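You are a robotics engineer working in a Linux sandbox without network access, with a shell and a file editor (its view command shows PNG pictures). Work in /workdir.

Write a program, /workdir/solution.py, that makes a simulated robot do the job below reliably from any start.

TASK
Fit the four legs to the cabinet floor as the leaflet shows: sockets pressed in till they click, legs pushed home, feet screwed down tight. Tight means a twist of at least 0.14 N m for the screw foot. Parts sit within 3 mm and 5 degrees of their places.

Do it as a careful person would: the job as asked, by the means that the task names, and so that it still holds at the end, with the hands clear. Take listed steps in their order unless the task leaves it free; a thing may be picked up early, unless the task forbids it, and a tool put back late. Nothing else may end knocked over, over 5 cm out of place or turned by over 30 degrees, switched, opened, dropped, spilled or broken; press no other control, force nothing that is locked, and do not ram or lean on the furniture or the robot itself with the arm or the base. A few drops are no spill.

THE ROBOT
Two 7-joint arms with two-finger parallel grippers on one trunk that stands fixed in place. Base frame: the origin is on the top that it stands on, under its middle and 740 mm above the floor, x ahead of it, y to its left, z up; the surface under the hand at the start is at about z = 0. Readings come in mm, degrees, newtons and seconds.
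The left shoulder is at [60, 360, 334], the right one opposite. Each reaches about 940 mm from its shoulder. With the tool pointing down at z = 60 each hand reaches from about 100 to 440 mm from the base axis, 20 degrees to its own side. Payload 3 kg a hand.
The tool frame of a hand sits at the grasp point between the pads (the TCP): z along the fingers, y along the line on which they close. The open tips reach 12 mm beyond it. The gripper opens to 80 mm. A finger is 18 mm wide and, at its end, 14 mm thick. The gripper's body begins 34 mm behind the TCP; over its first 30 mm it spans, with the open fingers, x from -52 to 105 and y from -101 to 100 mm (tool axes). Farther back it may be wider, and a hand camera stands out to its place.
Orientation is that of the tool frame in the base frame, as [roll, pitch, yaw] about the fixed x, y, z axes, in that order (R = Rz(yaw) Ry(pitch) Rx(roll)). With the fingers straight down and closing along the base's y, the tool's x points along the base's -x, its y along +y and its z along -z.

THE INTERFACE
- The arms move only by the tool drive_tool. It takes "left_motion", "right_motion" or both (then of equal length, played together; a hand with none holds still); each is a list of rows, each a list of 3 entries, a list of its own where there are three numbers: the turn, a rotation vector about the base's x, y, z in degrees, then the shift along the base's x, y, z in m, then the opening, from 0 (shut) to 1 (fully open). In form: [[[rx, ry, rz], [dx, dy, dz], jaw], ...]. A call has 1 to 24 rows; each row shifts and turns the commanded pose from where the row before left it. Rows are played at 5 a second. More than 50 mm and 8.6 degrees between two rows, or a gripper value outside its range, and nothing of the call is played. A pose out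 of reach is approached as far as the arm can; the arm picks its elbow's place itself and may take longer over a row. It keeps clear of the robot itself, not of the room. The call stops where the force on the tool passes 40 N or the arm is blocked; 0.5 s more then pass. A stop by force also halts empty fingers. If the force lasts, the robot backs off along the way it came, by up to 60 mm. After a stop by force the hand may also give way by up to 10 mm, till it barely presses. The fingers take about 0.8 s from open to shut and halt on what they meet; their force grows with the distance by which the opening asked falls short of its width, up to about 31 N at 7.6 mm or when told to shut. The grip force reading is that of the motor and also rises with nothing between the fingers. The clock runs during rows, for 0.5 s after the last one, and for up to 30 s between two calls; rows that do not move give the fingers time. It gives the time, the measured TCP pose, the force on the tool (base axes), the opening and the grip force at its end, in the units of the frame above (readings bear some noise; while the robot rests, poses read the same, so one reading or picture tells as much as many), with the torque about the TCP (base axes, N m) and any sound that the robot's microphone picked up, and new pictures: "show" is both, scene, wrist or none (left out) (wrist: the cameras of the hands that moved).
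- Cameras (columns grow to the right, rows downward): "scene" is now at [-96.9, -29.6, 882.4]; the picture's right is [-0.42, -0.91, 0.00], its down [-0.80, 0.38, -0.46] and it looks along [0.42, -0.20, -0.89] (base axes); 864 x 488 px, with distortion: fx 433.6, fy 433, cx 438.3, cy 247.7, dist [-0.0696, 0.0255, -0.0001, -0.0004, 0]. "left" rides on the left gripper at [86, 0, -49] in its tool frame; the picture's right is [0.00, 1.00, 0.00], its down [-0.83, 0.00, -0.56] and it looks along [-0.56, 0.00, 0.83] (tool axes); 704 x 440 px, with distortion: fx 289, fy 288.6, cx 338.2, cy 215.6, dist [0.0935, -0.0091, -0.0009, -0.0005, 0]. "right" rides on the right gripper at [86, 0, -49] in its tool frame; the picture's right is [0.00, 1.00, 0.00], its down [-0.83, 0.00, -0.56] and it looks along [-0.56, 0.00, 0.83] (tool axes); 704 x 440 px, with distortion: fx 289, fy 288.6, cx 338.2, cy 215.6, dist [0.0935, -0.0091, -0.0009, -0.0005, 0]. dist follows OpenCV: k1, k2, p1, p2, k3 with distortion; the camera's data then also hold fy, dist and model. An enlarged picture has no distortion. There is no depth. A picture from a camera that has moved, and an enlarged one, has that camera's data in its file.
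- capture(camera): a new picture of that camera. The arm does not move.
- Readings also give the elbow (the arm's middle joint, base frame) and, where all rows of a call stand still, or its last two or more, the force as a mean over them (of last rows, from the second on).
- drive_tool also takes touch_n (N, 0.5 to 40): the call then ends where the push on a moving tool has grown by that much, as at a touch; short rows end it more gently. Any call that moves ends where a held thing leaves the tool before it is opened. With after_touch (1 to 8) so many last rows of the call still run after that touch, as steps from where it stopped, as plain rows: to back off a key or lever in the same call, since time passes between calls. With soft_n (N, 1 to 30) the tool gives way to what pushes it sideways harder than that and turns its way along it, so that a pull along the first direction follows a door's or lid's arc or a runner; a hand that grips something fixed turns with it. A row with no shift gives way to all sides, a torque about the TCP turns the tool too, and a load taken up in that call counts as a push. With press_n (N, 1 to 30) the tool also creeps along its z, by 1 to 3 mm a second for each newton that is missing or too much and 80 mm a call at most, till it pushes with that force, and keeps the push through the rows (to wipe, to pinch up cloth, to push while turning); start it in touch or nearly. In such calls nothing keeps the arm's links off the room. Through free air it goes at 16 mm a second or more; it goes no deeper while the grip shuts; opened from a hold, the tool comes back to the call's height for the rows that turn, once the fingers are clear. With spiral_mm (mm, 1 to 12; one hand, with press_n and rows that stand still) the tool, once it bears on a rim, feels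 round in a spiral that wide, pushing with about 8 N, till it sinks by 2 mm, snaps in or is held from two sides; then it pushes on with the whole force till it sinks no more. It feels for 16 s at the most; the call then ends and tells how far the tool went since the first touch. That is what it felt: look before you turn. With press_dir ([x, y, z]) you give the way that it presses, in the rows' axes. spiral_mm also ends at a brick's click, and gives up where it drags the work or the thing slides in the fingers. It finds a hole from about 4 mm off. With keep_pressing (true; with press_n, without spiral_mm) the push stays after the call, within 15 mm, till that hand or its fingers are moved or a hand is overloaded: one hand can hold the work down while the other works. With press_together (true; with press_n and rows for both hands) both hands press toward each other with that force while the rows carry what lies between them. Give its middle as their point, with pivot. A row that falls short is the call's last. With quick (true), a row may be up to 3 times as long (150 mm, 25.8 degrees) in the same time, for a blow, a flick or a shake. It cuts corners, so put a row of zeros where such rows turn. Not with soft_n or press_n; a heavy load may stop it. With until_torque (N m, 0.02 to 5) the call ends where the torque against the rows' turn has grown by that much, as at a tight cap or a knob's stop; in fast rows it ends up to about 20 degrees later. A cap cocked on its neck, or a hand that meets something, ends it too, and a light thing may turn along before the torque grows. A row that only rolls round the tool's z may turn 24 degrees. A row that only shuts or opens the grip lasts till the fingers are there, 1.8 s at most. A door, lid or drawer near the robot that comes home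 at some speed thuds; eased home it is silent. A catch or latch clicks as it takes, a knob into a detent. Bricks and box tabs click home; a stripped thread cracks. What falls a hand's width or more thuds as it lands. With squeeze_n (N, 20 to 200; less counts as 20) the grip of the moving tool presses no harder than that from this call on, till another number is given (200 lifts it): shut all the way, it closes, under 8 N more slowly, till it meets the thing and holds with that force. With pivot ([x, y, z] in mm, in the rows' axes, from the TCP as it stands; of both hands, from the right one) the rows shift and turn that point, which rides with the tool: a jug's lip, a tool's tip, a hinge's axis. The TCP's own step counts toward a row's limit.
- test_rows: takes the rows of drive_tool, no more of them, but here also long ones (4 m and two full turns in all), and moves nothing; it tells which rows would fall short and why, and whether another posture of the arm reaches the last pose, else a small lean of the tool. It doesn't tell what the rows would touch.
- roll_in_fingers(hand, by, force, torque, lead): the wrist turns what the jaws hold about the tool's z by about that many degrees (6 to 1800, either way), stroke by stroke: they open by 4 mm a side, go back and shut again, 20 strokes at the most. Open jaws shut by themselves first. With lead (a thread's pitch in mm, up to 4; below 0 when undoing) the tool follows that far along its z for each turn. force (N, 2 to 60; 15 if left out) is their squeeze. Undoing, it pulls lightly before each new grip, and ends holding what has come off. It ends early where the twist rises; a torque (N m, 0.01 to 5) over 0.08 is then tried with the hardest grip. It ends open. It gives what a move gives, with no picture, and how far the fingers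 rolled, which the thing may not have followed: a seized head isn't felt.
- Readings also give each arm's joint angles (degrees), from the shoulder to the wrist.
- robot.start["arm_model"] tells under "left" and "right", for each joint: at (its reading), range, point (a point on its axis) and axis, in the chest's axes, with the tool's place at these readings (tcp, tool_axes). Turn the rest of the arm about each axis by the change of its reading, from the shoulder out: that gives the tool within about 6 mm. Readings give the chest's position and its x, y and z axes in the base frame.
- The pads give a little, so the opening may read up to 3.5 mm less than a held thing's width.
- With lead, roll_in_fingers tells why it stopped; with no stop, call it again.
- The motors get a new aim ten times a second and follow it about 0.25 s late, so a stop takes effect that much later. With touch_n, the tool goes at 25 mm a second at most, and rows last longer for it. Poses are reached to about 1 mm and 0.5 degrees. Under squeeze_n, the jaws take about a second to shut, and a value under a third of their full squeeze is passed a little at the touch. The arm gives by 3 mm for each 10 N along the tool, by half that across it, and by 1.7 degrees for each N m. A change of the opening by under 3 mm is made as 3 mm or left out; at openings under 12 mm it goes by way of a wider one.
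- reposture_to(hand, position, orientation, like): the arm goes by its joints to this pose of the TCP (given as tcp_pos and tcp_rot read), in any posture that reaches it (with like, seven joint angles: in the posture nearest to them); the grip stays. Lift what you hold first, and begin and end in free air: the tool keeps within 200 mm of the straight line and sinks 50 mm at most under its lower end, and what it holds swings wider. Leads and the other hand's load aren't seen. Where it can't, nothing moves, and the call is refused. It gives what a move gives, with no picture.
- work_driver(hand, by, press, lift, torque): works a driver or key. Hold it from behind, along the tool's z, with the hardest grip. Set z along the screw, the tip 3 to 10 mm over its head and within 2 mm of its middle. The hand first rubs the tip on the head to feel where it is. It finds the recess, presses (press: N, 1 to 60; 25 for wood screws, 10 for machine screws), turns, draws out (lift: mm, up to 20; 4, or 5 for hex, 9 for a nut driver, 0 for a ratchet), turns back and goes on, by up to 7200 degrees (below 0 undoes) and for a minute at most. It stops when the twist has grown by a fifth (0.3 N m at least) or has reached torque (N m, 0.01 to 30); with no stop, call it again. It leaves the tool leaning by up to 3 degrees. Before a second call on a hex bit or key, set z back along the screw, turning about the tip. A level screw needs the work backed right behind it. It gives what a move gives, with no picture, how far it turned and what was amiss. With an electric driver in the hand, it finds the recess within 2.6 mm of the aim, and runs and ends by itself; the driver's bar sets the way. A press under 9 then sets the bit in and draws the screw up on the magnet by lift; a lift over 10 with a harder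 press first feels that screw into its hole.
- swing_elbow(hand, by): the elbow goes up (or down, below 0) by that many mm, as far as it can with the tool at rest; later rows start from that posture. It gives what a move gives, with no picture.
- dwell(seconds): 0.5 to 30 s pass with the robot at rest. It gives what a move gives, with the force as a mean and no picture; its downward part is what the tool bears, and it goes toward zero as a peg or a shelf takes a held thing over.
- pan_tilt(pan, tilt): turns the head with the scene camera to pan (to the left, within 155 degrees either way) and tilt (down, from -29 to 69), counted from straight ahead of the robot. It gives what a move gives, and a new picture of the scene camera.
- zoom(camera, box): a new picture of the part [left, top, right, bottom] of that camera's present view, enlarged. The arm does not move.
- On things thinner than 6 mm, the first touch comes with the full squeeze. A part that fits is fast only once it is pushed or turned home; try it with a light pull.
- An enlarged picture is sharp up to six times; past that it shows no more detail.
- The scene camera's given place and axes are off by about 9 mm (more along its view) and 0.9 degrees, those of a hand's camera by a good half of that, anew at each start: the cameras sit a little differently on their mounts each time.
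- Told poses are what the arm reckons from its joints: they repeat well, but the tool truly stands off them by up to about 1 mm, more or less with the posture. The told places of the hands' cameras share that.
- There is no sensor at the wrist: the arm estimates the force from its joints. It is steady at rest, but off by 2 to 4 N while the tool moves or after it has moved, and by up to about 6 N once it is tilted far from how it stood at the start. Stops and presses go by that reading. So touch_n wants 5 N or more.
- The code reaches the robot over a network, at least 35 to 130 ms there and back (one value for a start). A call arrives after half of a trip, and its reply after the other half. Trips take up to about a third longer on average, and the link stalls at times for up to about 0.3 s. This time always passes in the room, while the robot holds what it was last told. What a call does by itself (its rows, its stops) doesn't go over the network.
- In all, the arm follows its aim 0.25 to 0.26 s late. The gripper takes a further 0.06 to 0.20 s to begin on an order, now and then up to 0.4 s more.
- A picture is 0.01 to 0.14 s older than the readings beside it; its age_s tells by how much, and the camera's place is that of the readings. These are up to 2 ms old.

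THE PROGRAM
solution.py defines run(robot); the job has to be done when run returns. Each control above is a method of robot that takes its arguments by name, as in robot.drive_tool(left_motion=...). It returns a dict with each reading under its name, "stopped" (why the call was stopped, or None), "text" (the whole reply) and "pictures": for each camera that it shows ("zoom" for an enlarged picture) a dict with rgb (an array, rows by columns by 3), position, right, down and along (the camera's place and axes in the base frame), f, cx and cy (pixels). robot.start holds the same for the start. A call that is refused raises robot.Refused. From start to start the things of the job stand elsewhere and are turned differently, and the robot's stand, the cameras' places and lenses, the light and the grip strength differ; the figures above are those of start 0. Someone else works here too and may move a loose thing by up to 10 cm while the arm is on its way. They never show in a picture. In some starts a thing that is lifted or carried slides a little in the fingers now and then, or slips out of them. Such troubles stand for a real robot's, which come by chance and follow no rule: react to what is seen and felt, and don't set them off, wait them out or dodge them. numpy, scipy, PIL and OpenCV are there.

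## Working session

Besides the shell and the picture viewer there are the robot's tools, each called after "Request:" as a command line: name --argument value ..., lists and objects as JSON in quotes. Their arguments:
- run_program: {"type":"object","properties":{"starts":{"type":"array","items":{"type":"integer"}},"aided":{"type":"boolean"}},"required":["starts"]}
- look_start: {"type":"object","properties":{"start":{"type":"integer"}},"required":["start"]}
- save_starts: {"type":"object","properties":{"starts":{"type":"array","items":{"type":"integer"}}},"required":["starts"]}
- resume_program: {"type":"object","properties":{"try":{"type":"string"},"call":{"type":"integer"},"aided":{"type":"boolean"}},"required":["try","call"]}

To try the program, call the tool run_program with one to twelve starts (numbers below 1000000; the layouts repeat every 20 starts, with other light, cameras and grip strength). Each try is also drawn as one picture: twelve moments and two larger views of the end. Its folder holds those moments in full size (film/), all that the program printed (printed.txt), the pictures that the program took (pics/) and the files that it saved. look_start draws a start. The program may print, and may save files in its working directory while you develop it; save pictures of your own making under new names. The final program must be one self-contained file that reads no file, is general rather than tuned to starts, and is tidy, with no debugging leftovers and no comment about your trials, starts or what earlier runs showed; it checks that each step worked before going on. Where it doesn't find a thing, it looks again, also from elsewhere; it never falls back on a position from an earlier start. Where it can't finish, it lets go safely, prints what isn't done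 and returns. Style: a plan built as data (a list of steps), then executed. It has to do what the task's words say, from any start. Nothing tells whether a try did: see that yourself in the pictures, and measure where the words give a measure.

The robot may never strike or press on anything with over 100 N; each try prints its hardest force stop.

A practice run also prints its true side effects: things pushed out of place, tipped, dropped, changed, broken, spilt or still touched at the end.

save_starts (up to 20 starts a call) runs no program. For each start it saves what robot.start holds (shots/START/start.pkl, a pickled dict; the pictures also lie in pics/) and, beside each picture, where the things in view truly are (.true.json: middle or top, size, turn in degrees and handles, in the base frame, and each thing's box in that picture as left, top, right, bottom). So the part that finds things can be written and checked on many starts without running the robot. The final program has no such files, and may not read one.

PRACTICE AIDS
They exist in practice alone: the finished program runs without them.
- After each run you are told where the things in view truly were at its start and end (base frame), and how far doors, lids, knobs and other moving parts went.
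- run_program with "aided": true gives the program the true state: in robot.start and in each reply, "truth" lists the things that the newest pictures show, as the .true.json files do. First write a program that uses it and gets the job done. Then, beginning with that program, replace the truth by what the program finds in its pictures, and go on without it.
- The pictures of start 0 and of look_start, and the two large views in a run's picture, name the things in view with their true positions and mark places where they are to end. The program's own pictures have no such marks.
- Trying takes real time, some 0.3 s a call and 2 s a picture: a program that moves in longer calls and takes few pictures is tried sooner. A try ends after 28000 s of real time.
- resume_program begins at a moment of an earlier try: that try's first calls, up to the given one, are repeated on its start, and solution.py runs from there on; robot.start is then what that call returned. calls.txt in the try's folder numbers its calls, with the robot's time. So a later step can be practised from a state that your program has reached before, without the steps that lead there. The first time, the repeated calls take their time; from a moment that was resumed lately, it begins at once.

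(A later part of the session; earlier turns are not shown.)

```bash
cd /workdir; ls; cat dev/build.sh; cat src/00_head.py src/10_vision.py
```

```text
__pycache__
dev
pics
runs
shots
solution.py
src
start0
#!/bin/bash
cd /workdir; cat src/00_head.py src/10_vision.py src/20_arm.py src/30_job.py dev/hook.py $1 > solution.py; python3 -m py_compile solution.py && wc -l solution.py
"""Fit four legs to a cabinet floor: press in the sockets, push the legs home, screw the feet tight.

Lengths are in mm, angles in degrees, places in the robot's base frame.
"""
from collections import namedtuple
from itertools import permutations

import cv2
import numpy as np
from scipy.optimize import least_squares
from scipy.spatial.transform import Rotation as Rot

# ---------------------------------------------------------------- the kit
# shape: groups of (radius, height over the top) rings whose hull is an outline in a picture
# spot: (radius, height over the top) of the dark spot by which the part is first noticed
# stored, fitted, carried: heights over the cabinet floor of the top (of the TCP when carried)
# grip: depth of the fingertips under the top; entry: how deep it goes in without a push
Part = namedtuple('Part', 'name shape spot width length grip stored fitted carried entry push')
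HOLE = Part('hole', [[(7.3, 0)]], (7.3, 0), 0, 0, 0, 0, 0, 0, 0, 0)
SOCKET = Part('socket', [[(26.5, -26), (26.5, -21), (20, 0)]], (25, -16), 40, 37, 18.5, 31, 26, 120, 3, 30)
LEG = Part('leg', [[(14, 0)], [(10.2, 0)]], (9.5, 0), 28, 75, 26, 68, 81, 157, 20, 25)
FOOT = Part('foot', [[(22.4, -13), (22.4, 0)]], (23, -6), 45, 32, 13, 20, 96, 155, 5, 0)
PARTS = (SOCKET, LEG, FOOT)
BENEATH = {'socket': HOLE, 'leg': SOCKET, 'foot': LEG}
CORNERS = {'near left': (-70, 130), 'far left': (70, 130), 'near right': (-70, -130), 'far right': (70, -130)}
FLOOR_THICKNESS = 31.0                       # the cabinet floor together with the board under it
THREAD_PITCH, THREAD_LENGTH = 2.0, 12.5
TIGHT, AIMED_TWIST = 0.14, 0.28              # N m

# ---------------------------------------------------------------- the robot
UP = np.array([0.0, 0.0, 1.0])
TIP_REACH, FINGER_HALF_WIDTH = 12.0, 9.0
WRIST, WRIST_REACH = np.array([88.0, 0.0, -207.0]), (228.0, 695.0)
CAMERA_PLACE, CAMERA_AXIS = np.array([86.0, 0.0, -49.0]), np.array([-0.563, 0.0, 0.826])
PRESS_GIVE = 0.39                            # mm a newton by which a press leaves the aim beyond the tool
PARKING = {'left': ([350.0, 380.0, 360.0], 0, [-5, -50, 0, 157, 0, 73, -4]),
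           'right': ([280.0, -640.0, 380.0], -45, [25, -73, -51, 141, -49, 99, 40])}
SIDE_GRIP = {'left': (-105, [41, 8, -5, 148, 106, 79, 22]), 'right': (100, [0, 14, -43, 145, 41, 109, 8])}

Sighting = namedtuple('Sighting', 'part top axis share')


class Failed(Exception):
    """A step did not work."""


def unit(vector):
    return vector / (np.linalg.norm(vector) + 1e-12)


# ---------------------------------------------------------------- seeing

class View:
    """One picture with its camera; `mount` corrects the camera's place and turn in its own axes."""

    def __init__(self, picture, mount=np.zeros(6)):
        self.picture = picture
        self.rgb = picture['rgb'].astype(np.float32)
        self.remount(mount)

    def remount(self, mount):
        told = np.array([self.picture[k] for k in ('right', 'down', 'along')], float).T
        self.eye = self.picture['position'] + told @ mount[:3]
        self.axes = told @ Rot.from_rotvec(mount[3:], degrees=True).as_matrix()

    def project(self, points):
        p, c = self.picture, (points - self.eye) @ self.axes
        depth = np.maximum(c[..., 2], 1.0)
        x, y = np.clip(c[..., 0] / depth, -1.8, 1.8), np.clip(c[..., 1] / depth, -1.8, 1.8)
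        k1, k2, p1, p2, k3 = p['dist']
        r2 = x * x + y * y
        gain = 1 + r2 * (k1 + r2 * (k2 + r2 * k3))
        u = x * gain + 2 * p1 * x * y + p2 * (r2 + 2 * x * x)
        v = y * gain + p1 * (r2 + 2 * y * y) + 2 * p2 * x * y
        return np.stack([p['f'] * u + p['cx'], p['fy'] * v + p['cy']], -1)

    def sample(self, pixels):
        """Colours at a 2-D array of pixel places, NaN outside the picture."""
        return cv2.remap(self.rgb, pixels.astype(np.float32), None, cv2.INTER_LINEAR,
                         borderMode=cv2.BORDER_CONSTANT, borderValue=(np.nan,) * 3)

    def scale(self, point):
        """Pixels per millimetre at a point."""
        return self.picture['f'] / np.linalg.norm(point - self.eye)


def dark_spots(view, centre, reach, radius, most=14):
    """Middles of dark round spots of about that radius on the level of `centre`, best first."""
    step = radius / 5
    ticks = np.arange(-reach - 2 * radius, reach + 2 * radius, step)
    grid = centre + np.stack([*np.meshgrid(ticks, ticks), np.zeros((len(ticks),) * 2)], -1)
    light = cv2.GaussianBlur(np.log(view.sample(view.project(grid))[..., 0] + 20), (3, 3), 0)

    def ring(cells, count):
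        return np.array([np.roll(light, (round(cells * np.sin(a)), round(cells * np.cos(a))), (0, 1))
                         for a in np.arange(count) * 2 * np.pi / count])

    score = np.nan_to_num(np.sort(ring(7, 12), 0)[3:9].mean(0) - np.maximum(ring(3, 8).mean(0), light))
    score[np.linalg.norm(grid - centre, axis=-1) > reach] = 0
    peaks = (score > 0.2) & (score == cv2.dilate(score, np.ones((9, 9))))
    return list(grid[peaks][np.argsort(-score[peaks])[:most]])


def outline(view, shape, top, axis):
    """Points of a round part's outline (as offsets from `top`) and their outward normals in the picture."""
    u = unit(np.cross(axis, [0.6, 0.8, 0.0]))
    angles = np.arange(48)[:, None] * np.pi / 24
    circle = np.cos(angles) * u + np.sin(angles) * np.cross(axis, u)
    offsets, normals = [], []
    for rings in shape:
        points = np.concatenate([radius * circle + height * axis for radius, height in rings])
        pixels = view.project(top + points)
        hull = cv2.convexHull(pixels.astype(np.float32), returnPoints=False).ravel()
        for a, b in zip(hull, np.roll(hull, 1)):
            if abs(rings[a // 48][0] - rings[b // 48][0]) > 3:
                continue
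            along = pixels[b] - pixels[a]
            normal = unit(np.array([along[1], -along[0]]))
            normal *= np.sign(normal @ (pixels[a] - pixels.mean(0)))
            count = max(1, int(np.linalg.norm(points[b] - points[a]) / 3))
            for share in (np.arange(count) + 0.5) / count:
                offsets.append(points[a] + share * (points[b] - points[a]))
                normals.append(normal)
    return np.array(offsets), np.array(normals)


def edges(view, pixels, normals, width):
    """For each pixel, the distance along its normal to the clearest edge, and that edge's strength."""
    ticks = np.arange(-width - 2, width + 2.1, 0.5)
    colours = view.sample(pixels[:, None] + ticks[:, None] * normals[:, None])
    slope = np.nan_to_num(np.linalg.norm(colours[:, 6:] - colours[:, :-6], axis=-1))
    before, middle, after = slope[:, :-2], slope[:, 1:-1], slope[:, 2:]
    strength = middle * (middle >= np.maximum(before, after)) / np.sqrt(np.nan_to_num(colours[:, 4:-4].mean(-1)) + 20)
    ticks = ticks[4:-4]
    gap = ticks + np.clip((after - before) / np.maximum(2 * middle - before - after, 1e-3), -1, 1) / 4
    best = np.arange(len(pixels)), (strength * (1 - 0.4 * (ticks / width) ** 2)).argmax(1)
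    return gap[best], strength[best]


def fit(view, part, top, slack, free=np.eye(3)[:2], axis=UP, hinge=None):
    """Lay a part's outline on the picture's edges, from a guess that is up to `slack` mm off.

    The part may move along the rows of `free` and, with a hinge, lean about it.
    Gives its top, its axis and the share of its outline that was found.
    """
    width = max(2.0, slack * view.scale(top))
    for window in np.maximum(2.5, width * np.array([1, 0.7, 0.45, 0.3, 0.15, 0])):
        offsets, normals = outline(view, part.shape, top, axis)
        pixels = view.project(top + offsets)
        gap, strength = edges(view, pixels, normals, window)
        moves = list(free) + ([] if hinge is None else [np.cross(hinge, offsets) * np.pi / 180])
        slopes = [np.sum((view.project(top + offsets + move) - pixels) * normals, 1) for move in moves]
        slopes = np.column_stack(slopes + [np.ones(len(gap))])
        damping = np.diag([0.05] * len(moves) + [5.0])
        miss = gap
        for spread in (window, window / 2, window / 4):
            weighted = slopes.T * np.minimum(strength / 3, 1) / (1 + (miss / spread) ** 2)
            change = np.linalg.solve(weighted @ slopes + damping, weighted @ gap)
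            miss = gap - slopes @ change
        top = top + change[:len(free)] @ free
        if hinge is not None:
            axis = Rot.from_rotvec(hinge * change[-2], degrees=True).apply(axis)
    found = (np.abs(miss) < 1.0) & (strength > 1.5)
    return Sighting(part, top, axis, found.mean())


def distinct(sightings, gap):
    """The sightings, clearest first, without those that lie within `gap` of a clearer one."""
    kept = []
    for seen in sorted(sightings, key=lambda s: -s.share):
        if all(np.linalg.norm((seen.top - other.top)[:2]) > gap for other in kept):
            kept.append(seen)
    return kept


def search(view, part, near, reach, least=0.62, most=14):
    """Upright parts of one kind with their tops within `reach` of `near` and on its level, clearest first."""
    radius, height = part.spot
    guesses = [spot - height * UP for spot in dark_spots(view, near + height * UP, reach, radius, most)]
    sightings = [fit(view, part, guess, 0.4 * radius) for guess in guesses]
    return distinct([seen for seen in sightings if seen.share >= least], radius)


def hole_pattern(spots, tolerance):
    """The four holes of the cabinet floor, by corner, if at least three of the spots make up their pattern."""
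    plan = np.array(list(CORNERS.values())) @ [1, 1j]
    seen = np.array([spot.top[:2] @ [1, 1j] for spot in spots])
    best, best_score = None, 2.0
    for (a, b), (i, j) in ((ab, ij) for ab in permutations(range(len(seen)), 2) for ij in ((0, 3), (1, 2))):
        spin = (seen[b] - seen[a]) / (plan[j] - plan[i])
        if abs(abs(spin) - 1) < 0.05 and spin.real > 0:
            holes = seen[a] + spin * (plan - plan[i])
            gaps = np.abs(holes[:, None] - seen).min(1)
            score = np.sum((1 - gaps / tolerance / 2)[gaps < tolerance])
            if score > best_score:
                best, best_score = holes, score
    return best is not None and {name: np.array([h.real, h.imag, spots[0].top[2]]) for name, h in zip(CORNERS, best)}


def solve_mount(sightings, holes):
    """The camera's true seat on the hand, and the holes, from (view, corner, pixel) sightings."""
    names = list(holes)
    guess = np.array([holes[name] for name in names])

    def unpack(x):
        return dict(zip(names, guess + np.column_stack([x[6:].reshape(4, 2), np.zeros(4)])))

    def misses(x):
        places, rows = unpack(x), [x[:3] / 6, x[3:6] / 0.5, x[6:] / 50]
        for view, name, pixel in sightings:
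            view.remount(x[:6])
            rows.append((view.project(places[name]) - pixel) / np.hypot(0.3, 0.4 * view.scale(places[name])))
        return np.concatenate(rows)

    x = least_squares(misses, np.zeros(14), loss='soft_l1').x
    return x[:6], unpack(x), np.sqrt(np.mean(misses(x)[14:] ** 2))
```

```bash
cd /workdir; cat src/20_arm.py src/30_job.py; cat dev/hook.py
```

```text
# ---------------------------------------------------------------- moving

def tool_turn(yaw, tilt=0.0):
    """Fingers down with the camera toward yaw + 180; a positive tilt lifts the camera's side."""
    return Rot.from_euler('ZYX', [yaw, tilt, 0], degrees=True) * Rot.from_euler('y', 180, degrees=True)


def tip_depth(turn):
    """How far the lowest corner of the fingertips lies under the TCP."""
    axes = turn.as_matrix()
    return -TIP_REACH * axes[2, 2] + FINGER_HALF_WIDTH * abs(axes[2, 0])


class Arm:
    """One arm and its camera; `readings` holds the newest readings of both arms."""

    def __init__(self, robot, side, readings):
        self.robot, self.side, self.readings = robot, side, readings
        self.sign = 1 if side == 'left' else -1
        self.shoulder = robot.start['chest position'] + np.array(robot.start['arm_model'][side]['point'][1])
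        self.mount = np.zeros(6)
        self.jaw = 1.0
        self.overdrive = np.zeros(3)
        self.parked = False

    def read(self, name):
        return np.array(self.readings[f'{self.side}_{name}'], float)

    @property
    def pos(self):
        return self.read('tcp_pos')

    @property
    def turn(self):
        return Rot.from_euler('xyz', self.read('tcp_rot'), degrees=True)

    def call(self, control, **arguments):
        reply = getattr(self.robot, control)(**arguments)
        self.readings.update(reply)
        return reply

    def row(self, turn=(0, 0, 0), shift=(0, 0, 0)):
        return [[float(a) for a in turn], [float(a) / 1000 for a in shift], self.jaw]

    def drive(self, rows, **options):
        for first in range(0, len(rows), 24):
            reply = self.call('drive_tool', **{f'{self.side}_motion': rows[first:first + 24]}, **options)
            if reply['stopped']:
                break
        return reply

    def rows_to(self, pos, turn=None, step=45.0):
        shift = pos - self.pos - self.overdrive
        self.overdrive = np.zeros(3)
        swing = np.zeros(3) if turn is None else (turn * self.turn.inv()).as_rotvec(degrees=True)
        count = int(np.ceil(max(np.linalg.norm(shift) / step, np.linalg.norm(swing) / 8.4, 1)))
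        return [self.row(swing / count, shift / count)] * count

    def move(self, pos, turn=None, step=45.0, within=8.0):
        """Go straight to a pose at `step` mm a row, and correct till the TCP is `within` so many mm of it."""
        for _ in range(3):
            reply = self.drive(self.rows_to(pos, turn, step) + [self.row()])
            if reply['stopped']:
                raise Failed(f"the {self.side} arm was stopped: {reply['stopped']}")
            if np.linalg.norm(self.pos - pos) < within:
                return
        if np.linalg.norm(self.pos - pos) > 8.0:
            raise Failed(f'the {self.side} arm does not reach {np.round(pos)}')

    def reaches(self, poses):
        """Whether the arm can go straight through these poses, one after the other."""
        poses = [(self.pos, self.turn)] + poses
        rows = [self.row((turn * old_turn.inv()).as_rotvec(degrees=True), pos - old_pos)
                for (old_pos, old_turn), (pos, turn) in zip(poses, poses[1:])]
        return 'fall short' not in self.robot.test_rows(**{f'{self.side}_motion': rows})['text']

    def rise(self, height):
        if self.pos[2] < height - 5:
            self.move(np.array([*self.pos[:2], height]), step=35.0)

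    def touch_down(self, height):
        """Sink to that height, or till something is felt."""
        rows = self.rows_to(np.array([*self.pos[:2], height]), step=3.0)
        return bool(self.drive(rows, touch_n=6)['stopped'])

    def press(self, force, rows, **options):
        self.overdrive = -PRESS_GIVE * force * UP
        return self.drive(rows, press_n=force, press_dir=[0, 0, -1], **options)

    def set_jaws(self, opening):
        self.jaw = opening / 80
        self.drive([self.row()])

    def grips(self, part):
        return -3.5 < self.read('width') - part.width < 2.0

    def reposture(self, pos, turn, like):
        try:
            self.call('reposture_to', hand=self.side, position=[float(a) for a in pos], like=[float(a) for a in like],
                      orientation=[float(a) for a in turn.as_euler('xyz', degrees=True)])
        except self.robot.Refused as refusal:
            raise Failed(f'the {self.side} arm finds no way to {np.round(pos)}: {refusal}')
        self.overdrive, self.parked = np.zeros(3), False

    def enter(self, pos, turn):
        """Go by the joints to a pose over the work, in the plain elbow-up posture."""
        roll = (turn * tool_turn(self.bearing(pos)).inv()).as_euler('ZYX', degrees=True)[0]
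        self.reposture(pos, turn, [-self.sign * self.bearing(pos), 0, 0, 135, 0, 45, self.sign * roll])

    def park(self):
        if not self.parked:
            pos, yaw, like = PARKING[self.side]
            self.reposture(np.array(pos), tool_turn(yaw), like)
            self.parked = True

    def bearing(self, point):
        return np.degrees(np.arctan2(*(point - self.shoulder)[1::-1]))

    def stance(self, target, offset=np.zeros(3), tilt=0, roll=0):
        """The tilt nearest to `tilt`, and the pose, in which the arm has `target` at `offset` in the tool's axes."""
        for lean in sorted(range(-30, 41, 2), key=lambda a: abs(a - tilt)):
            plain = tool_turn(self.bearing(target), lean)
            turn = plain * Rot.from_euler('z', roll, degrees=True)
            pos = target - turn.apply(offset)
            if WRIST_REACH[0] < np.linalg.norm(pos + plain.apply(WRIST) - self.shoulder) < WRIST_REACH[1]:
                return lean, pos, turn
        raise Failed(f'the {self.side} arm cannot reach {np.round(target)}')

    def viewpoint(self, target, distance, tilt=0, roll=0):
        """A pose from which the camera has `target` in its middle."""
        return self.stance(target, CAMERA_PLACE + distance * CAMERA_AXIS, tilt, roll)[1:]

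    def look(self):
        return View(self.robot.capture(camera=self.side)['pictures'][self.side], self.mount)


# ---------------------------------------------------------------- the work

Hold = namedtuple('Hold', 'part top axis tilt origin')   # top and axis are in the tool's axes


class Job:
    """The steps of the plan, and what has been found out so far."""

    def __init__(self, robot):
        self.robot = robot
        readings = dict(robot.start)
        self.arms = {side: Arm(robot, side, readings) for side in ('left', 'right')}
        self.holes = {}
        self.stock = {side: {part.name: [] for part in PARTS} for side in self.arms}
        self.held = None

    def other(self, arm):
        return self.arms['right' if arm.side == 'left' else 'left']

    def level(self, height):
        return np.mean([hole[2] for hole in self.holes.values()]) + height

    def top_at(self, corner, part):
        return self.holes[corner] + part.fitted * UP

    def clear(self, arm):
        if not arm.parked:
            arm.rise(self.level(175))
            arm.park()

    def take_turn(self, side):
        arm = self.arms[side]
        self.clear(self.other(arm))
        return arm

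    def travel(self, arm, pos, turn):
        """Bring an empty hand over the parts' heads to a pose."""
        high = self.level(175)
        arm.rise(high)
        arm.enter(np.array([*pos[:2], max(pos[2], high)]), turn)
        if pos[2] < high:
            arm.move(pos, turn)

    # ------------------------------------------------------------ finding things

    def clear_view(self):
        for arm in self.arms.values():
            arm.rise(PARKING[arm.side][0][2])
            arm.park()

    def find_floor(self):
        pan, tilt = self.robot.start['head pan, tilt']
        for more_pan, more_tilt in ((0, 0), (-25, -10), (30, -10), (0, -30)):
            reply = self.robot.pan_tilt(pan=pan + more_pan, tilt=tilt + more_tilt) if more_tilt else \
                self.robot.capture(camera='scene')
            view = View(reply['pictures']['scene'])
            middle = view.eye + view.axes[:, 2] * (FLOOR_THICKNESS - view.eye[2]) / view.axes[2, 2]
            self.holes = hole_pattern(search(view, HOLE, middle, 500, least=0.7, most=60), 8.0)
            if self.holes:
                return
        raise Failed('the cabinet floor is not in sight')

    def feel_floor(self, arm):
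        """Touch the floor's middle with shut fingers, for its height."""
        middle = np.mean(list(self.holes.values()), 0)
        arm.jaw = 0.0
        arm.move(*arm.stance(middle + (TIP_REACH + 12) * UP)[1:])
        if not arm.touch_down(middle[2]):
            raise Failed('the cabinet floor is not felt where it was seen')
        height = arm.pos[2] - tip_depth(arm.turn)
        self.holes = {name: np.array([*hole[:2], height]) for name, hole in self.holes.items()}
        arm.jaw = 1.0

    def calibrate(self, side, first, second):
        """Find how the hand's camera sits, from views of the holes with the hand turned several ways."""
        arm = self.take_turn(side)
        middle = np.mean(list(self.holes.values()), 0)
        self.travel(arm, *arm.viewpoint(middle, 330, tilt=20))
        views = [arm.look()]
        self.holes = hole_pattern(search(views[0], HOLE, middle, 200), 8.0) or self.holes
        if side == 'left':
            self.feel_floor(arm)
        for corner, roll in ((first, -80), (first, 0), (second, 0), (second, 100), (first, 100)):
            arm.move(*arm.viewpoint(self.holes[corner], 180, roll=roll * arm.sign))
            views.append(arm.look())
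        sightings = []
        for view in views:
            view.remount(np.zeros(6))
            for name, hole in self.holes.items():
                if unit(view.eye - hole)[2] > 0.53:
                    sightings += [(view, name, view.project(seen.top)) for seen in search(view, HOLE, hole, 25, 0.8)[:1]]
        mount, holes, scatter = solve_mount(sightings, self.holes)
        LOG('mount', side, mount, scatter, len(sightings), holes)
        if len({id(view) for view, _, _ in sightings}) < 5 or scatter > 1.0:
            raise Failed(f'the {side} camera does not see the holes well')
        arm.mount, self.holes = mount, holes

    def survey(self, arm, out, ahead):
        """Look over the tray at this arm's end of the floor, and note the loose parts, the nearest last."""
        across = unit(self.holes['far left'] - self.holes['near left'])
        along = arm.sign * np.cross(UP, across)
        middle = np.mean(list(self.holes.values()), 0)
        spot = middle + out * along + ahead * across
        self.travel(arm, *arm.viewpoint(spot, 310, tilt=20))
        view = arm.look()
        loose = [seen for kind in PARTS for seen in search(view, kind, spot + kind.stored * UP, 190)
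                 if (seen.top - middle) @ along > 200]
        loose = [seen for seen in loose if all(seen.share > rival.share - 0.12 for rival in loose
                                               if np.linalg.norm((seen.top - rival.top)[:2]) < 35)]
        loose.sort(key=lambda seen: -np.linalg.norm(seen.top - arm.shoulder))
        LOG('stock', *[f'{s.part.name} {s.top[:2]} {s.share:.2f}' for s in loose])
        self.stock[arm.side] = {kind.name: [seen.top for seen in loose if seen.part is kind] for kind in PARTS}

    def whereabouts(self, arm, part):
        """Places where a loose part of that kind may stand: as last seen, then from one new look after another."""
        for lookout in (None, (300, 0), (300, 70), (380, -30), (200, 0)):
            if lookout:
                self.survey(arm, *lookout)
            while self.stock[arm.side][part.name]:
                yield self.stock[arm.side][part.name].pop()

    def sight(self, arm, part, near, reach=12, least=0.62):
        view = arm.look()
        seen = fit(view, part, near, 3.0)
        LOG('sight', part.name, near, seen.top, seen.share)
        sightings = [seen] if seen.share > 0.8 else search(view, part, near, reach, least)
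        return view, sightings[0].top if sightings else None

    # ------------------------------------------------------------ fitting the parts

    def pick(self, arm, part):
        for near in self.whereabouts(arm, part):
            tilt, _, turn = arm.stance(near + (TIP_REACH - part.grip) * UP)
            self.travel(arm, near - turn.apply(CAMERA_PLACE + 160 * CAMERA_AXIS), turn)
            _, top = self.sight(arm, part, near, reach=20)
            if top is not None:
                break
        else:
            raise Failed(f'no loose {part.name} is in sight')
        arm.jaw = (part.width + 24) / 80
        pos = top + (tip_depth(turn) - part.grip) * UP
        if tilt:
            arm.move(pos + 30 * UP, turn)
        arm.move(pos, turn, step=22.0, within=1.5)
        arm.set_jaws(0)
        back = arm.turn.inv()
        self.held = Hold(part, back.apply(top - arm.pos) * [1, 0, 1], unit(back.apply(UP) * [1, 0, 1]), tilt, top)
        if arm.grips(part):
            arm.rise(self.level(part.carried))
        if not arm.grips(part):
            self.held = None
            raise Failed(f'the {part.name} is not in the fingers')

    def insert(self, arm, corner):
        part, tilt = self.held.part, self.held.tilt
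        below = BENEATH[part.name]
        seat = self.top_at(corner, below)
        for roll in (0, -60, -90, 60):
            turn = tool_turn(arm.bearing(seat) + roll * arm.sign, tilt)
            pointing = turn.apply(UP)
            over = seat + pointing * (part.carried - below.fitted) / pointing[2]
            if arm.reaches([(over, turn), (self.top_at(corner, part) - 15 * UP, turn)]):
                break
        else:
            raise Failed(f'the {arm.side} arm cannot reach the {corner} corner')
        arm.move(over, turn)
        view, mouth = self.sight(arm, below, seat)
        HELD(arm, view, self.held)
        if not arm.grips(part):
            self.held = None
            raise Failed(f'the {part.name} slipped out of the fingers')
        if mouth is None:
            raise Failed(f'the {corner} {below.name} is not seen')
        self.holes[corner] = mouth - below.fitted * UP
        tip = turn.apply(self.held.top - part.length * self.held.axis)
        meeting = mouth - tip
        arm.move(meeting + 5 * UP, turn, step=30.0, within=0.7)
        arm.touch_down(meeting[2] - part.entry - 8)
        LOG('touch', part.name, corner, 'depth', meeting[2] - arm.pos[2], 'off', arm.pos - meeting)
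        if meeting[2] - arm.pos[2] < part.entry - 1.5:
            arm.press(max(part.push, 10), [arm.row()] * 3, spiral_mm=4)
            LOG('spiral', meeting[2] - arm.pos[2], arm.pos - meeting)
        if part.push:
            arm.press(part.push, [arm.row()] * 8)
        LOG('pressed', meeting[2] - arm.pos[2], arm.pos - meeting)
        arm.set_jaws(part.width + 14)
        self.held = None

    def height_over_seat(self, arm, part, corner):
        """Look at a fitted part: how far its top is over where it has to end, or None if it is not there."""
        top = self.top_at(corner, part)
        pos, turn = arm.viewpoint(top, 170)
        arm.rise(top[2] + 45)
        arm.move(pos, turn)
        view = arm.look()
        seen = max((fit(view, part, top + rise * UP, 3.0, free=np.eye(3)) for rise in (0, 6, 12)), key=lambda s: s.share)
        LOG('height', part.name, corner, seen.top - top, seen.share)
        return seen.top[2] - top[2]

    def fit_part(self, side, part, corner):
        arm = self.take_turn(side)
        if not self.held:
            self.pick(arm, part)
        self.insert(arm, corner)
        if part is not FOOT:
            self.height_over_seat(arm, part, corner)

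    # ------------------------------------------------------------ screwing

    def run_down(self, side, corner):
        """Spin a foot down its thread in long strokes, pressing so that the leg does not turn along."""
        arm = self.take_turn(side)
        seated = self.top_at(corner, FOOT) + (TIP_REACH - FOOT.grip) * UP
        left = THREAD_LENGTH
        start = arm.bearing(seated) + 132 - 48 * arm.sign
        arm.jaw = (FOOT.width + 14) / 80
        arm.move(seated + left * UP, tool_turn(arm.bearing(seated)), within=1.5)
        yaw = arm.bearing(seated)
        for _ in range(int(np.ceil(left / THREAD_PITCH * 360 / 264 + 0.3))):
            count = int(np.ceil((start - yaw) / 24 - 1e-6))
            arm.jaw = (FOOT.width + 14) / 80
            pos = seated + left * UP
            arm.drive([arm.row()] + arm.rows_to(pos) + [arm.row(turn=UP * (start - yaw) / count)] * count)
            if np.linalg.norm(arm.pos - pos) > 1.5:
                arm.move(pos)
            arm.jaw = 0.0
            arm.press(15, [arm.row()] * 2 + [arm.row(turn=-24 * UP)] * 11)
            if not arm.grips(FOOT):
                raise Failed(f'the {corner} foot is not in the fingers')
            yaw = start - 264
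            left = max(0.0, left - THREAD_PITCH * 264 / 360)
        arm.set_jaws(FOOT.width + 14)
        count = int(np.ceil((arm.bearing(seated) - yaw) / 24))
        arm.drive(arm.rows_to(seated + 35 * UP) + [arm.row(turn=UP * (arm.bearing(seated) - yaw) / count)] * count)
        self.height_over_seat(arm, FOOT, corner)

    def tighten(self, side, corner):
        """One hand holds the leg from the side while the other twists the foot tight from above."""
        holder = self.arms[side]
        screwer = self.other(holder)
        heading, like = SIDE_GRIP[side]
        level_turn = tool_turn(heading + 180, 84)
        ahead = unit(level_turn.apply(UP) * [1, 1, 0])
        top = self.top_at(corner, FOOT)
        waist = self.holes[corner] + 57 * UP
        self.clear(screwer)
        holder.rise(self.level(175))
        holder.reposture(waist - 65 * ahead + 120 * UP, level_turn, like)
        holder.jaw = (LEG.width + 20) / 80
        holder.move(waist - 55 * ahead + 15 * UP, level_turn, step=30.0)
        _, seen = self.sight(holder, FOOT, top, least=0.5)
        if seen is not None:
            waist = waist + seen - top
        holder.move(waist - 30 * ahead, level_turn, step=15.0, within=1.0)
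        holder.move(waist - ahead, level_turn, step=10.0, within=1.5)
        holder.set_jaws(0)
        if not holder.grips(LEG):
            raise Failed(f'the {corner} leg is not in the fingers')

        turn = tool_turn(heading + 180 + 17.5 + 27.5 * holder.sign, -20)
        pointing = turn.apply(UP)
        screwer.enter(top - 110 * pointing, turn)
        _, seen = self.sight(screwer, FOOT, top, least=0.5)
        pos = (top if seen is None else seen) + UP
        screwer.jaw = (FOOT.width + 16) / 80
        screwer.move(pos - 30 * pointing, turn)
        for _ in range(8):
            screwer.move(pos, turn, step=15.0, within=1.2)

            def twist():
                return (screwer.read('torque')[2] - holder.read('torque')[2]) / 2

            screwer.set_jaws(0)
            rest = twist()
            if not screwer.grips(FOOT):
                raise Failed(f'the {corner} foot is not in the fingers')
            for _ in range(14):
                screwer.drive([screwer.row(turn=-2.5 * UP)])
                LOG('twist', twist() - rest)
                if twist() - rest > AIMED_TWIST:
                    break
            loaded = twist()
            screwer.set_jaws(FOOT.width + 16)
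            LOG('released', loaded - rest, loaded - twist())
            if loaded - rest > AIMED_TWIST and loaded - twist() > 1.4 * TIGHT:
                break
        else:
            raise Failed(f'the {corner} foot does not get tight')
        screwer.move(pos - 100 * pointing)
        holder.set_jaws(LEG.width + 20)
        holder.move(waist - 55 * ahead, step=20.0)

    def finish(self):
        for arm in self.arms.values():
            self.clear(arm)


def make_plan():
    reach = {'left': ('near left', 'near right'), 'right': ('far left', 'far right')}
    plan = [('clear_view',), ('find_floor',)]
    plan += [('calibrate', side, *reach[side]) for side in ('left', 'right')]
    for part, sides in ((SOCKET, ('right', 'left')), (LEG, ('left', 'right')), (FOOT, ('right', 'left'))):
        for side in sides:
            for corner in reach[side]:
                plan.append(('fit_part', side, part, corner))
                if part is FOOT:
                    plan.append(('run_down', side, corner))
    plan += [('tighten', corner.split()[1], corner) for corner in CORNERS]
    return plan + [('finish',)]


def run(robot):
    job = Job(robot)
    for action, *arguments in make_plan():
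        LOG('STEP', action, *[getattr(a, 'name', a) for a in arguments])
        for attempt in range(2):
            try:
                getattr(job, action)(*arguments)
                break
            except Failed as trouble:
                LOG('FAILED', trouble)
                print(trouble)
                robot.capture(camera='scene')
                if action == 'tighten':
                    return
        else:
            return



# ================= dev hooks
np.set_printoptions(suppress=True, precision=1, linewidth=250)
_LOG = None; _R = None
def LOG(*a):
    print('#', *[round(float(x), 2) if isinstance(x, (float, np.floating)) else x for x in a], file=_LOG, flush=True)
def HELD(arm, view, hold):
    LOG('HELD', hold.part.name, 'expected centre', arm.pos + arm.turn.apply(hold.top - hold.axis * hold.part.length / 2))
    import pickle
    with open('held.pkl', 'ab') as f: pickle.dump(dict(n=_R.n, side=arm.side, mount=arm.mount, pos=arm.pos, R=arm.turn.as_matrix(), part=hold.part.name, top=hold.top, axis=hold.axis, truth=_R.truth), f)
class _Robot:
    def __init__(s, robot): s.r = robot; s.start = robot.start; s.Refused = robot.Refused; s.n = 0; s.last = robot.start; s.truth = []
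    def __getattr__(s, name):
        def f(**k):
            s.n += 1
            try: r = getattr(s.r, name)(**k)
            except s.Refused as e:
                print(s.n, name, 'REFUSED', e, file=_LOG, flush=True); raise
            h = k.get('hand') or ('left' if 'left_motion' in k else 'right' if 'right_motion' in k else k.get('camera'))
            ex = [l for l in r.get('text', '').split('\n') if not l.startswith(("stops so far", 'left_', 'right_', 't:', 'chest', 'head pan', 'left joints allow', 'right joints allow', 'taken'))]
            if name == 'test_rows': print(s.n, name, r['text'][:100], file=_LOG, flush=True)
            elif name == 'capture':
                with open('caps.pkl', 'ab') as f: __import__('pickle').dump(dict(n=s.n, side=h, pos=r['pictures'][h]['position'], truth=r.get('truth')), f)
                s.truth = [t for t in r.get('truth', []) if t['name'] in ('cabinet leg', 'leg socket', 'screw foot')]
                p = np.array(s.last[h + '_tcp_pos']) if h != 'scene' else np.zeros(3)
                T = sorted(s.truth, key=lambda t: np.hypot(*(np.array(t['centre']) - p)[:2]))[:3]
                print(s.n, 'capture', h, *[f"{t['name'].split()[-1]} {t['centre']} y{t.get('yaw')} t{t.get('tilt')};" for t in T if np.hypot(*(np.array(t['centre']) - p)[:2]) < 85], file=_LOG, flush=True)
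            elif h in ('left', 'right') and h + '_tcp_pos' in r:
                s.last = r
                o = {a: b for a, b in k.items() if a in ('touch_n', 'press_n', 'spiral_mm')}
                print(s.n, name[:5], h[0].upper(), len(k.get(h + '_motion', [])), o or '', 't', r['t'], r[h + '_tcp_pos'], r[h + '_tcp_rot'], 'F', r[h + '_force'], 'Tz', r[h + '_torque'][2], 'w', r[h + '_width'], 'q', np.round(r[h + '_joint angles']).astype(int), *[e[:150] for e in ex], file=_LOG, flush=True)
            else: print(s.n, name, file=_LOG, flush=True)
            return r
        return f
_run = run
def run(robot):
    global _LOG, _R
    _LOG = open('log.txt', 'w'); _R = _Robot(robot)
    _run(_R)
```

```bash
cd /workdir; ls runs | tail -30; ls runs/018_start2; cat dev/duo2.py; cat dev/kin2.py; cat dev/paths.py; cat dev/e8.py
```

```text
013_start2
013_start3
013_start4
014_start1
014_start2
014_start3
014_start4
014_start5
014_start7
015_start0
015_start1
015_start2
015_start4
016_start0
016_start1
016_start3
016_start6
017_start0
018_start0
018_start10
018_start11
018_start12
018_start13
018_start14
018_start2
018_start3
018_start5
018_start7
018_start8
018_start9
calls.txt
caps.pkl
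film
film.png
held.pkl
log.txt
pics
printed.txt
solution.py
from duo import *
res=[]
for az in (80,90,100,110):
  for q1 in (-15,-5,5,15):
    H={}
    for dx in (0,50):
      R=down(az+180,84); p=np.array([251+dx,-356,88.])
      Q,e=ik('right',p,R,np.array([0,33,-34,152,50,98,-11])+np.linspace(-1,1,61)[:,None]*[60,0,0,0,0,0,0]); Q=Q[e<1]
      if len(Q): H[dx]=Q[np.abs(Q[:,0]-q1).argmin()]
    if len(H)<2: continue
    selfc=min(clear('right',H[dx][None],dx,(251,-356))[1][0] for dx in H)
    for rel in (110,130,150,170,190,210):
      for tilt in (-20,-30):
        for sw in (-20,0,20,40):
          D=[];Ms=[]
          for dx in (0,50):
            L=[]
            for r,d in ((0,0),(-35,0),(0,80)):
              Rl=down(az+rel+r,tilt); q,e=near('left',np.array([251+dx,-356,128.])-d*Rl[:,2],Rl,[75-sw,45,sw,90,-sw*.7,30,az+rel+r-285]); L.append(q if e<1 else q*np.nan)
            D.append(duo(np.array(L),H[dx][None])[:,0]); Ms.append(margin('left',np.array(L)).min())
            if dx==0: L0=L[0]
          if not np.isnan(D).any(): res.append((min(np.min(D),selfc+10,np.min(Ms)*2),az,q1,rel,tilt,sw,np.array(D).ravel(),selfc,L0,H[0]))
res.sort(key=lambda r:-r[0])
for r in res[:14]: print('%.0f'%r[0],*r[1:7],'self %.0f'%r[7],*r[8:])
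print()
for r in [r for r in res if r[1]==100 and r[3]==170 and r[4]==-20][:8]: print('%.0f'%r[0],*r[1:7],'self %.0f'%r[7],*r[8:])
import numpy as np, pickle
from scipy.spatial.transform import Rotation as Rot
d=pickle.load(open('/workdir/shots/0/start.pkl','rb'))
M=d['arm_model']; CH=np.array([0,0,334.])
def down(yaw=0.0, tilt=0.0):
    return (Rot.from_euler('z', yaw, degrees=True) * Rot.from_euler('y', tilt, degrees=True) * Rot.from_euler('xyz', [180, 0, 180], degrees=True)).as_matrix()
def rod(a,th):
    K=np.array([[0,-a[2],a[1]],[a[2],0,-a[0]],[-a[1],a[0],0]])
    return np.eye(3)+np.sin(th)[:,None,None]*K+(1-np.cos(th))[:,None,None]*(K@K)
def fk(h,Q):
    m=M[h]; Q=np.atleast_2d(Q); n=len(Q); R=np.tile(np.eye(3),(n,1,1)); t=np.zeros((n,3)); P=[];A=[]
    for i in range(7):
        p=np.array(m['point'][i]); a=np.array(m['axis'][i]); a=a/np.linalg.norm(a)
        P.append(R@p+t+CH); A.append(R@a)
        r=rod(a,np.radians(Q[:,i]-m['at'][i]))
        t=t+np.einsum('nij,nj->ni',R,p-r@p); R=R@r
    return R@np.array(m['tcp'])+t+CH, R@np.array(m['tool_axes']).T, np.stack(P,1), np.stack(A,1)
def ik(h,p,R,Q,it=40,mar=3):
    lo,hi=np.array(M[h]['range']).T; Q=Q.copy()
    for _ in range(it):
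        T,Rr,P,A=fk(h,Q)
        e=np.c_[p-T,200*Rot.from_matrix(R@Rr.transpose(0,2,1)).as_rotvec()]
        J=np.concatenate([np.cross(A,T[:,None]-P),200*A],2).transpose(0,2,1)
        dq=np.einsum('nji,nj->ni',J,np.linalg.solve(J@J.transpose(0,2,1)+100*np.eye(6),e[...,None])[...,0])
        dq=np.degrees(dq); dq*=np.minimum(1,25/(np.abs(dq).max(1,keepdims=True)+1e-9))
        Q=np.clip(Q+dq,lo+mar,hi-mar)
    return Q,np.linalg.norm(e,axis=1)
def seeds(h,n=200,seed=0):
    lo,hi=np.array(M[h]['range']).T
    return np.random.default_rng(seed).uniform(lo,hi,(n,7))
def margin(h,Q):
    lo,hi=np.array(M[h]['range']).T
    return np.minimum(Q-lo,hi-Q).min(1)
from search import *
import re
def spheres(h,Q):
    T,R,P,A=fk(h,Q)
    C=[T[:,None]+np.einsum('nij,kj->nki',R,np.vstack([HS[:,:3],[[0,40,4],[0,-40,4],[0,0,4]]]))]; r=[HS[:,3],[9,9,9]]
    for u in np.linspace(0,1,6): C.append((P[:,4]*(1-u)+P[:,3]*u)[:,None]); r.append([62])
    for u in (-60,60): C.append((P[:,4]+A[:,5]*u)[:,None]); r.append([52])
    for u in (-50,50): C.append((P[:,3]+A[:,3]*u)[:,None]); r.append([60])
    return np.concatenate(C,1),np.concatenate(r)
def gaps(h,Q,dx):
    C,r=spheres(h,Q)
    def box(lo,hi):
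        lo=np.array(lo)+[dx,0,0]; hi=np.array(hi)+[dx,0,0]
        return (np.linalg.norm(np.maximum(0,np.maximum(lo-C,C-hi)),axis=2)-r).min(1)
    leaf=np.min([box([492,-790,0],[700,-290,40]),box([530,-790,0],[700,-290,150]),box([560,-790,0],[700,-290,265]),box([530,-265,0],[720,155,60]),box([570,-265,0],[720,155,265])],0)
    parts=np.min([box([228,-380,0],[414,-73,139]),box([180,-600,0],[445,150,99])],0)
    return parts,leaf
if __name__=='__main__':
    last={'L':None,'R':None}; dx=int(sys.argv[2]); step=''
    for l in open(sys.argv[1]):
        if 'STEP' in l: step=l[7:].strip()
        m=re.match(r'(\d+) (drive|repos) ([LR]) .* q \[([^\]]*)\]',l)
        if not m: continue
        q=np.array(m[4].split(),float); h={'L':'left','R':'right'}[m[3]]
        if last[m[3]] is not None:
            Q=np.linspace(last[m[3]],q,25); parts,leaf=gaps(h,Q,dx)
            if (m[2]=='repos' and parts.min()<45) or leaf.min()<25: print(m[1],m[2],m[3],step,'| parts %.0f (ends %.0f %.0f) leaf %.0f'%(parts.min(),parts[0],parts[-1],leaf.min()),last[m[3]],q)
        last[m[3]]=q

def run(robot):
    global _LOG, _R
    _LOG = open('log.txt', 'w'); _R = _Robot(robot)
    job = Job(_R); job.clear_view()
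    L, R = job.arms['left'], job.arms['right']
    hole = np.array([251., -356., 31.])
    for name, like, pos, yaw in (('park22', None, None, None), ('q1=0', [0,-46,-41,145,-29,75,17], [300,-640,360], -40), ('q1=-45', [-45,-40,0,145,0,75,0], [280,-640,380], -45)):
        if like: R.reposture(np.array(pos, float), tool_turn(yaw), like)
        LOG(name, R.read('joint angles'))
        L.enter(hole + 200 * UP, tool_turn(L.bearing(hole)))
        for roll in range(-180, 91, 15):
            rows = [L.row(turn=UP * roll)] + [L.row(shift=-10 * UP)] * 19
            t = robot.test_rows(left_motion=rows)['text']
            LOG(roll, t[:230].replace('\n', ' | '))
```

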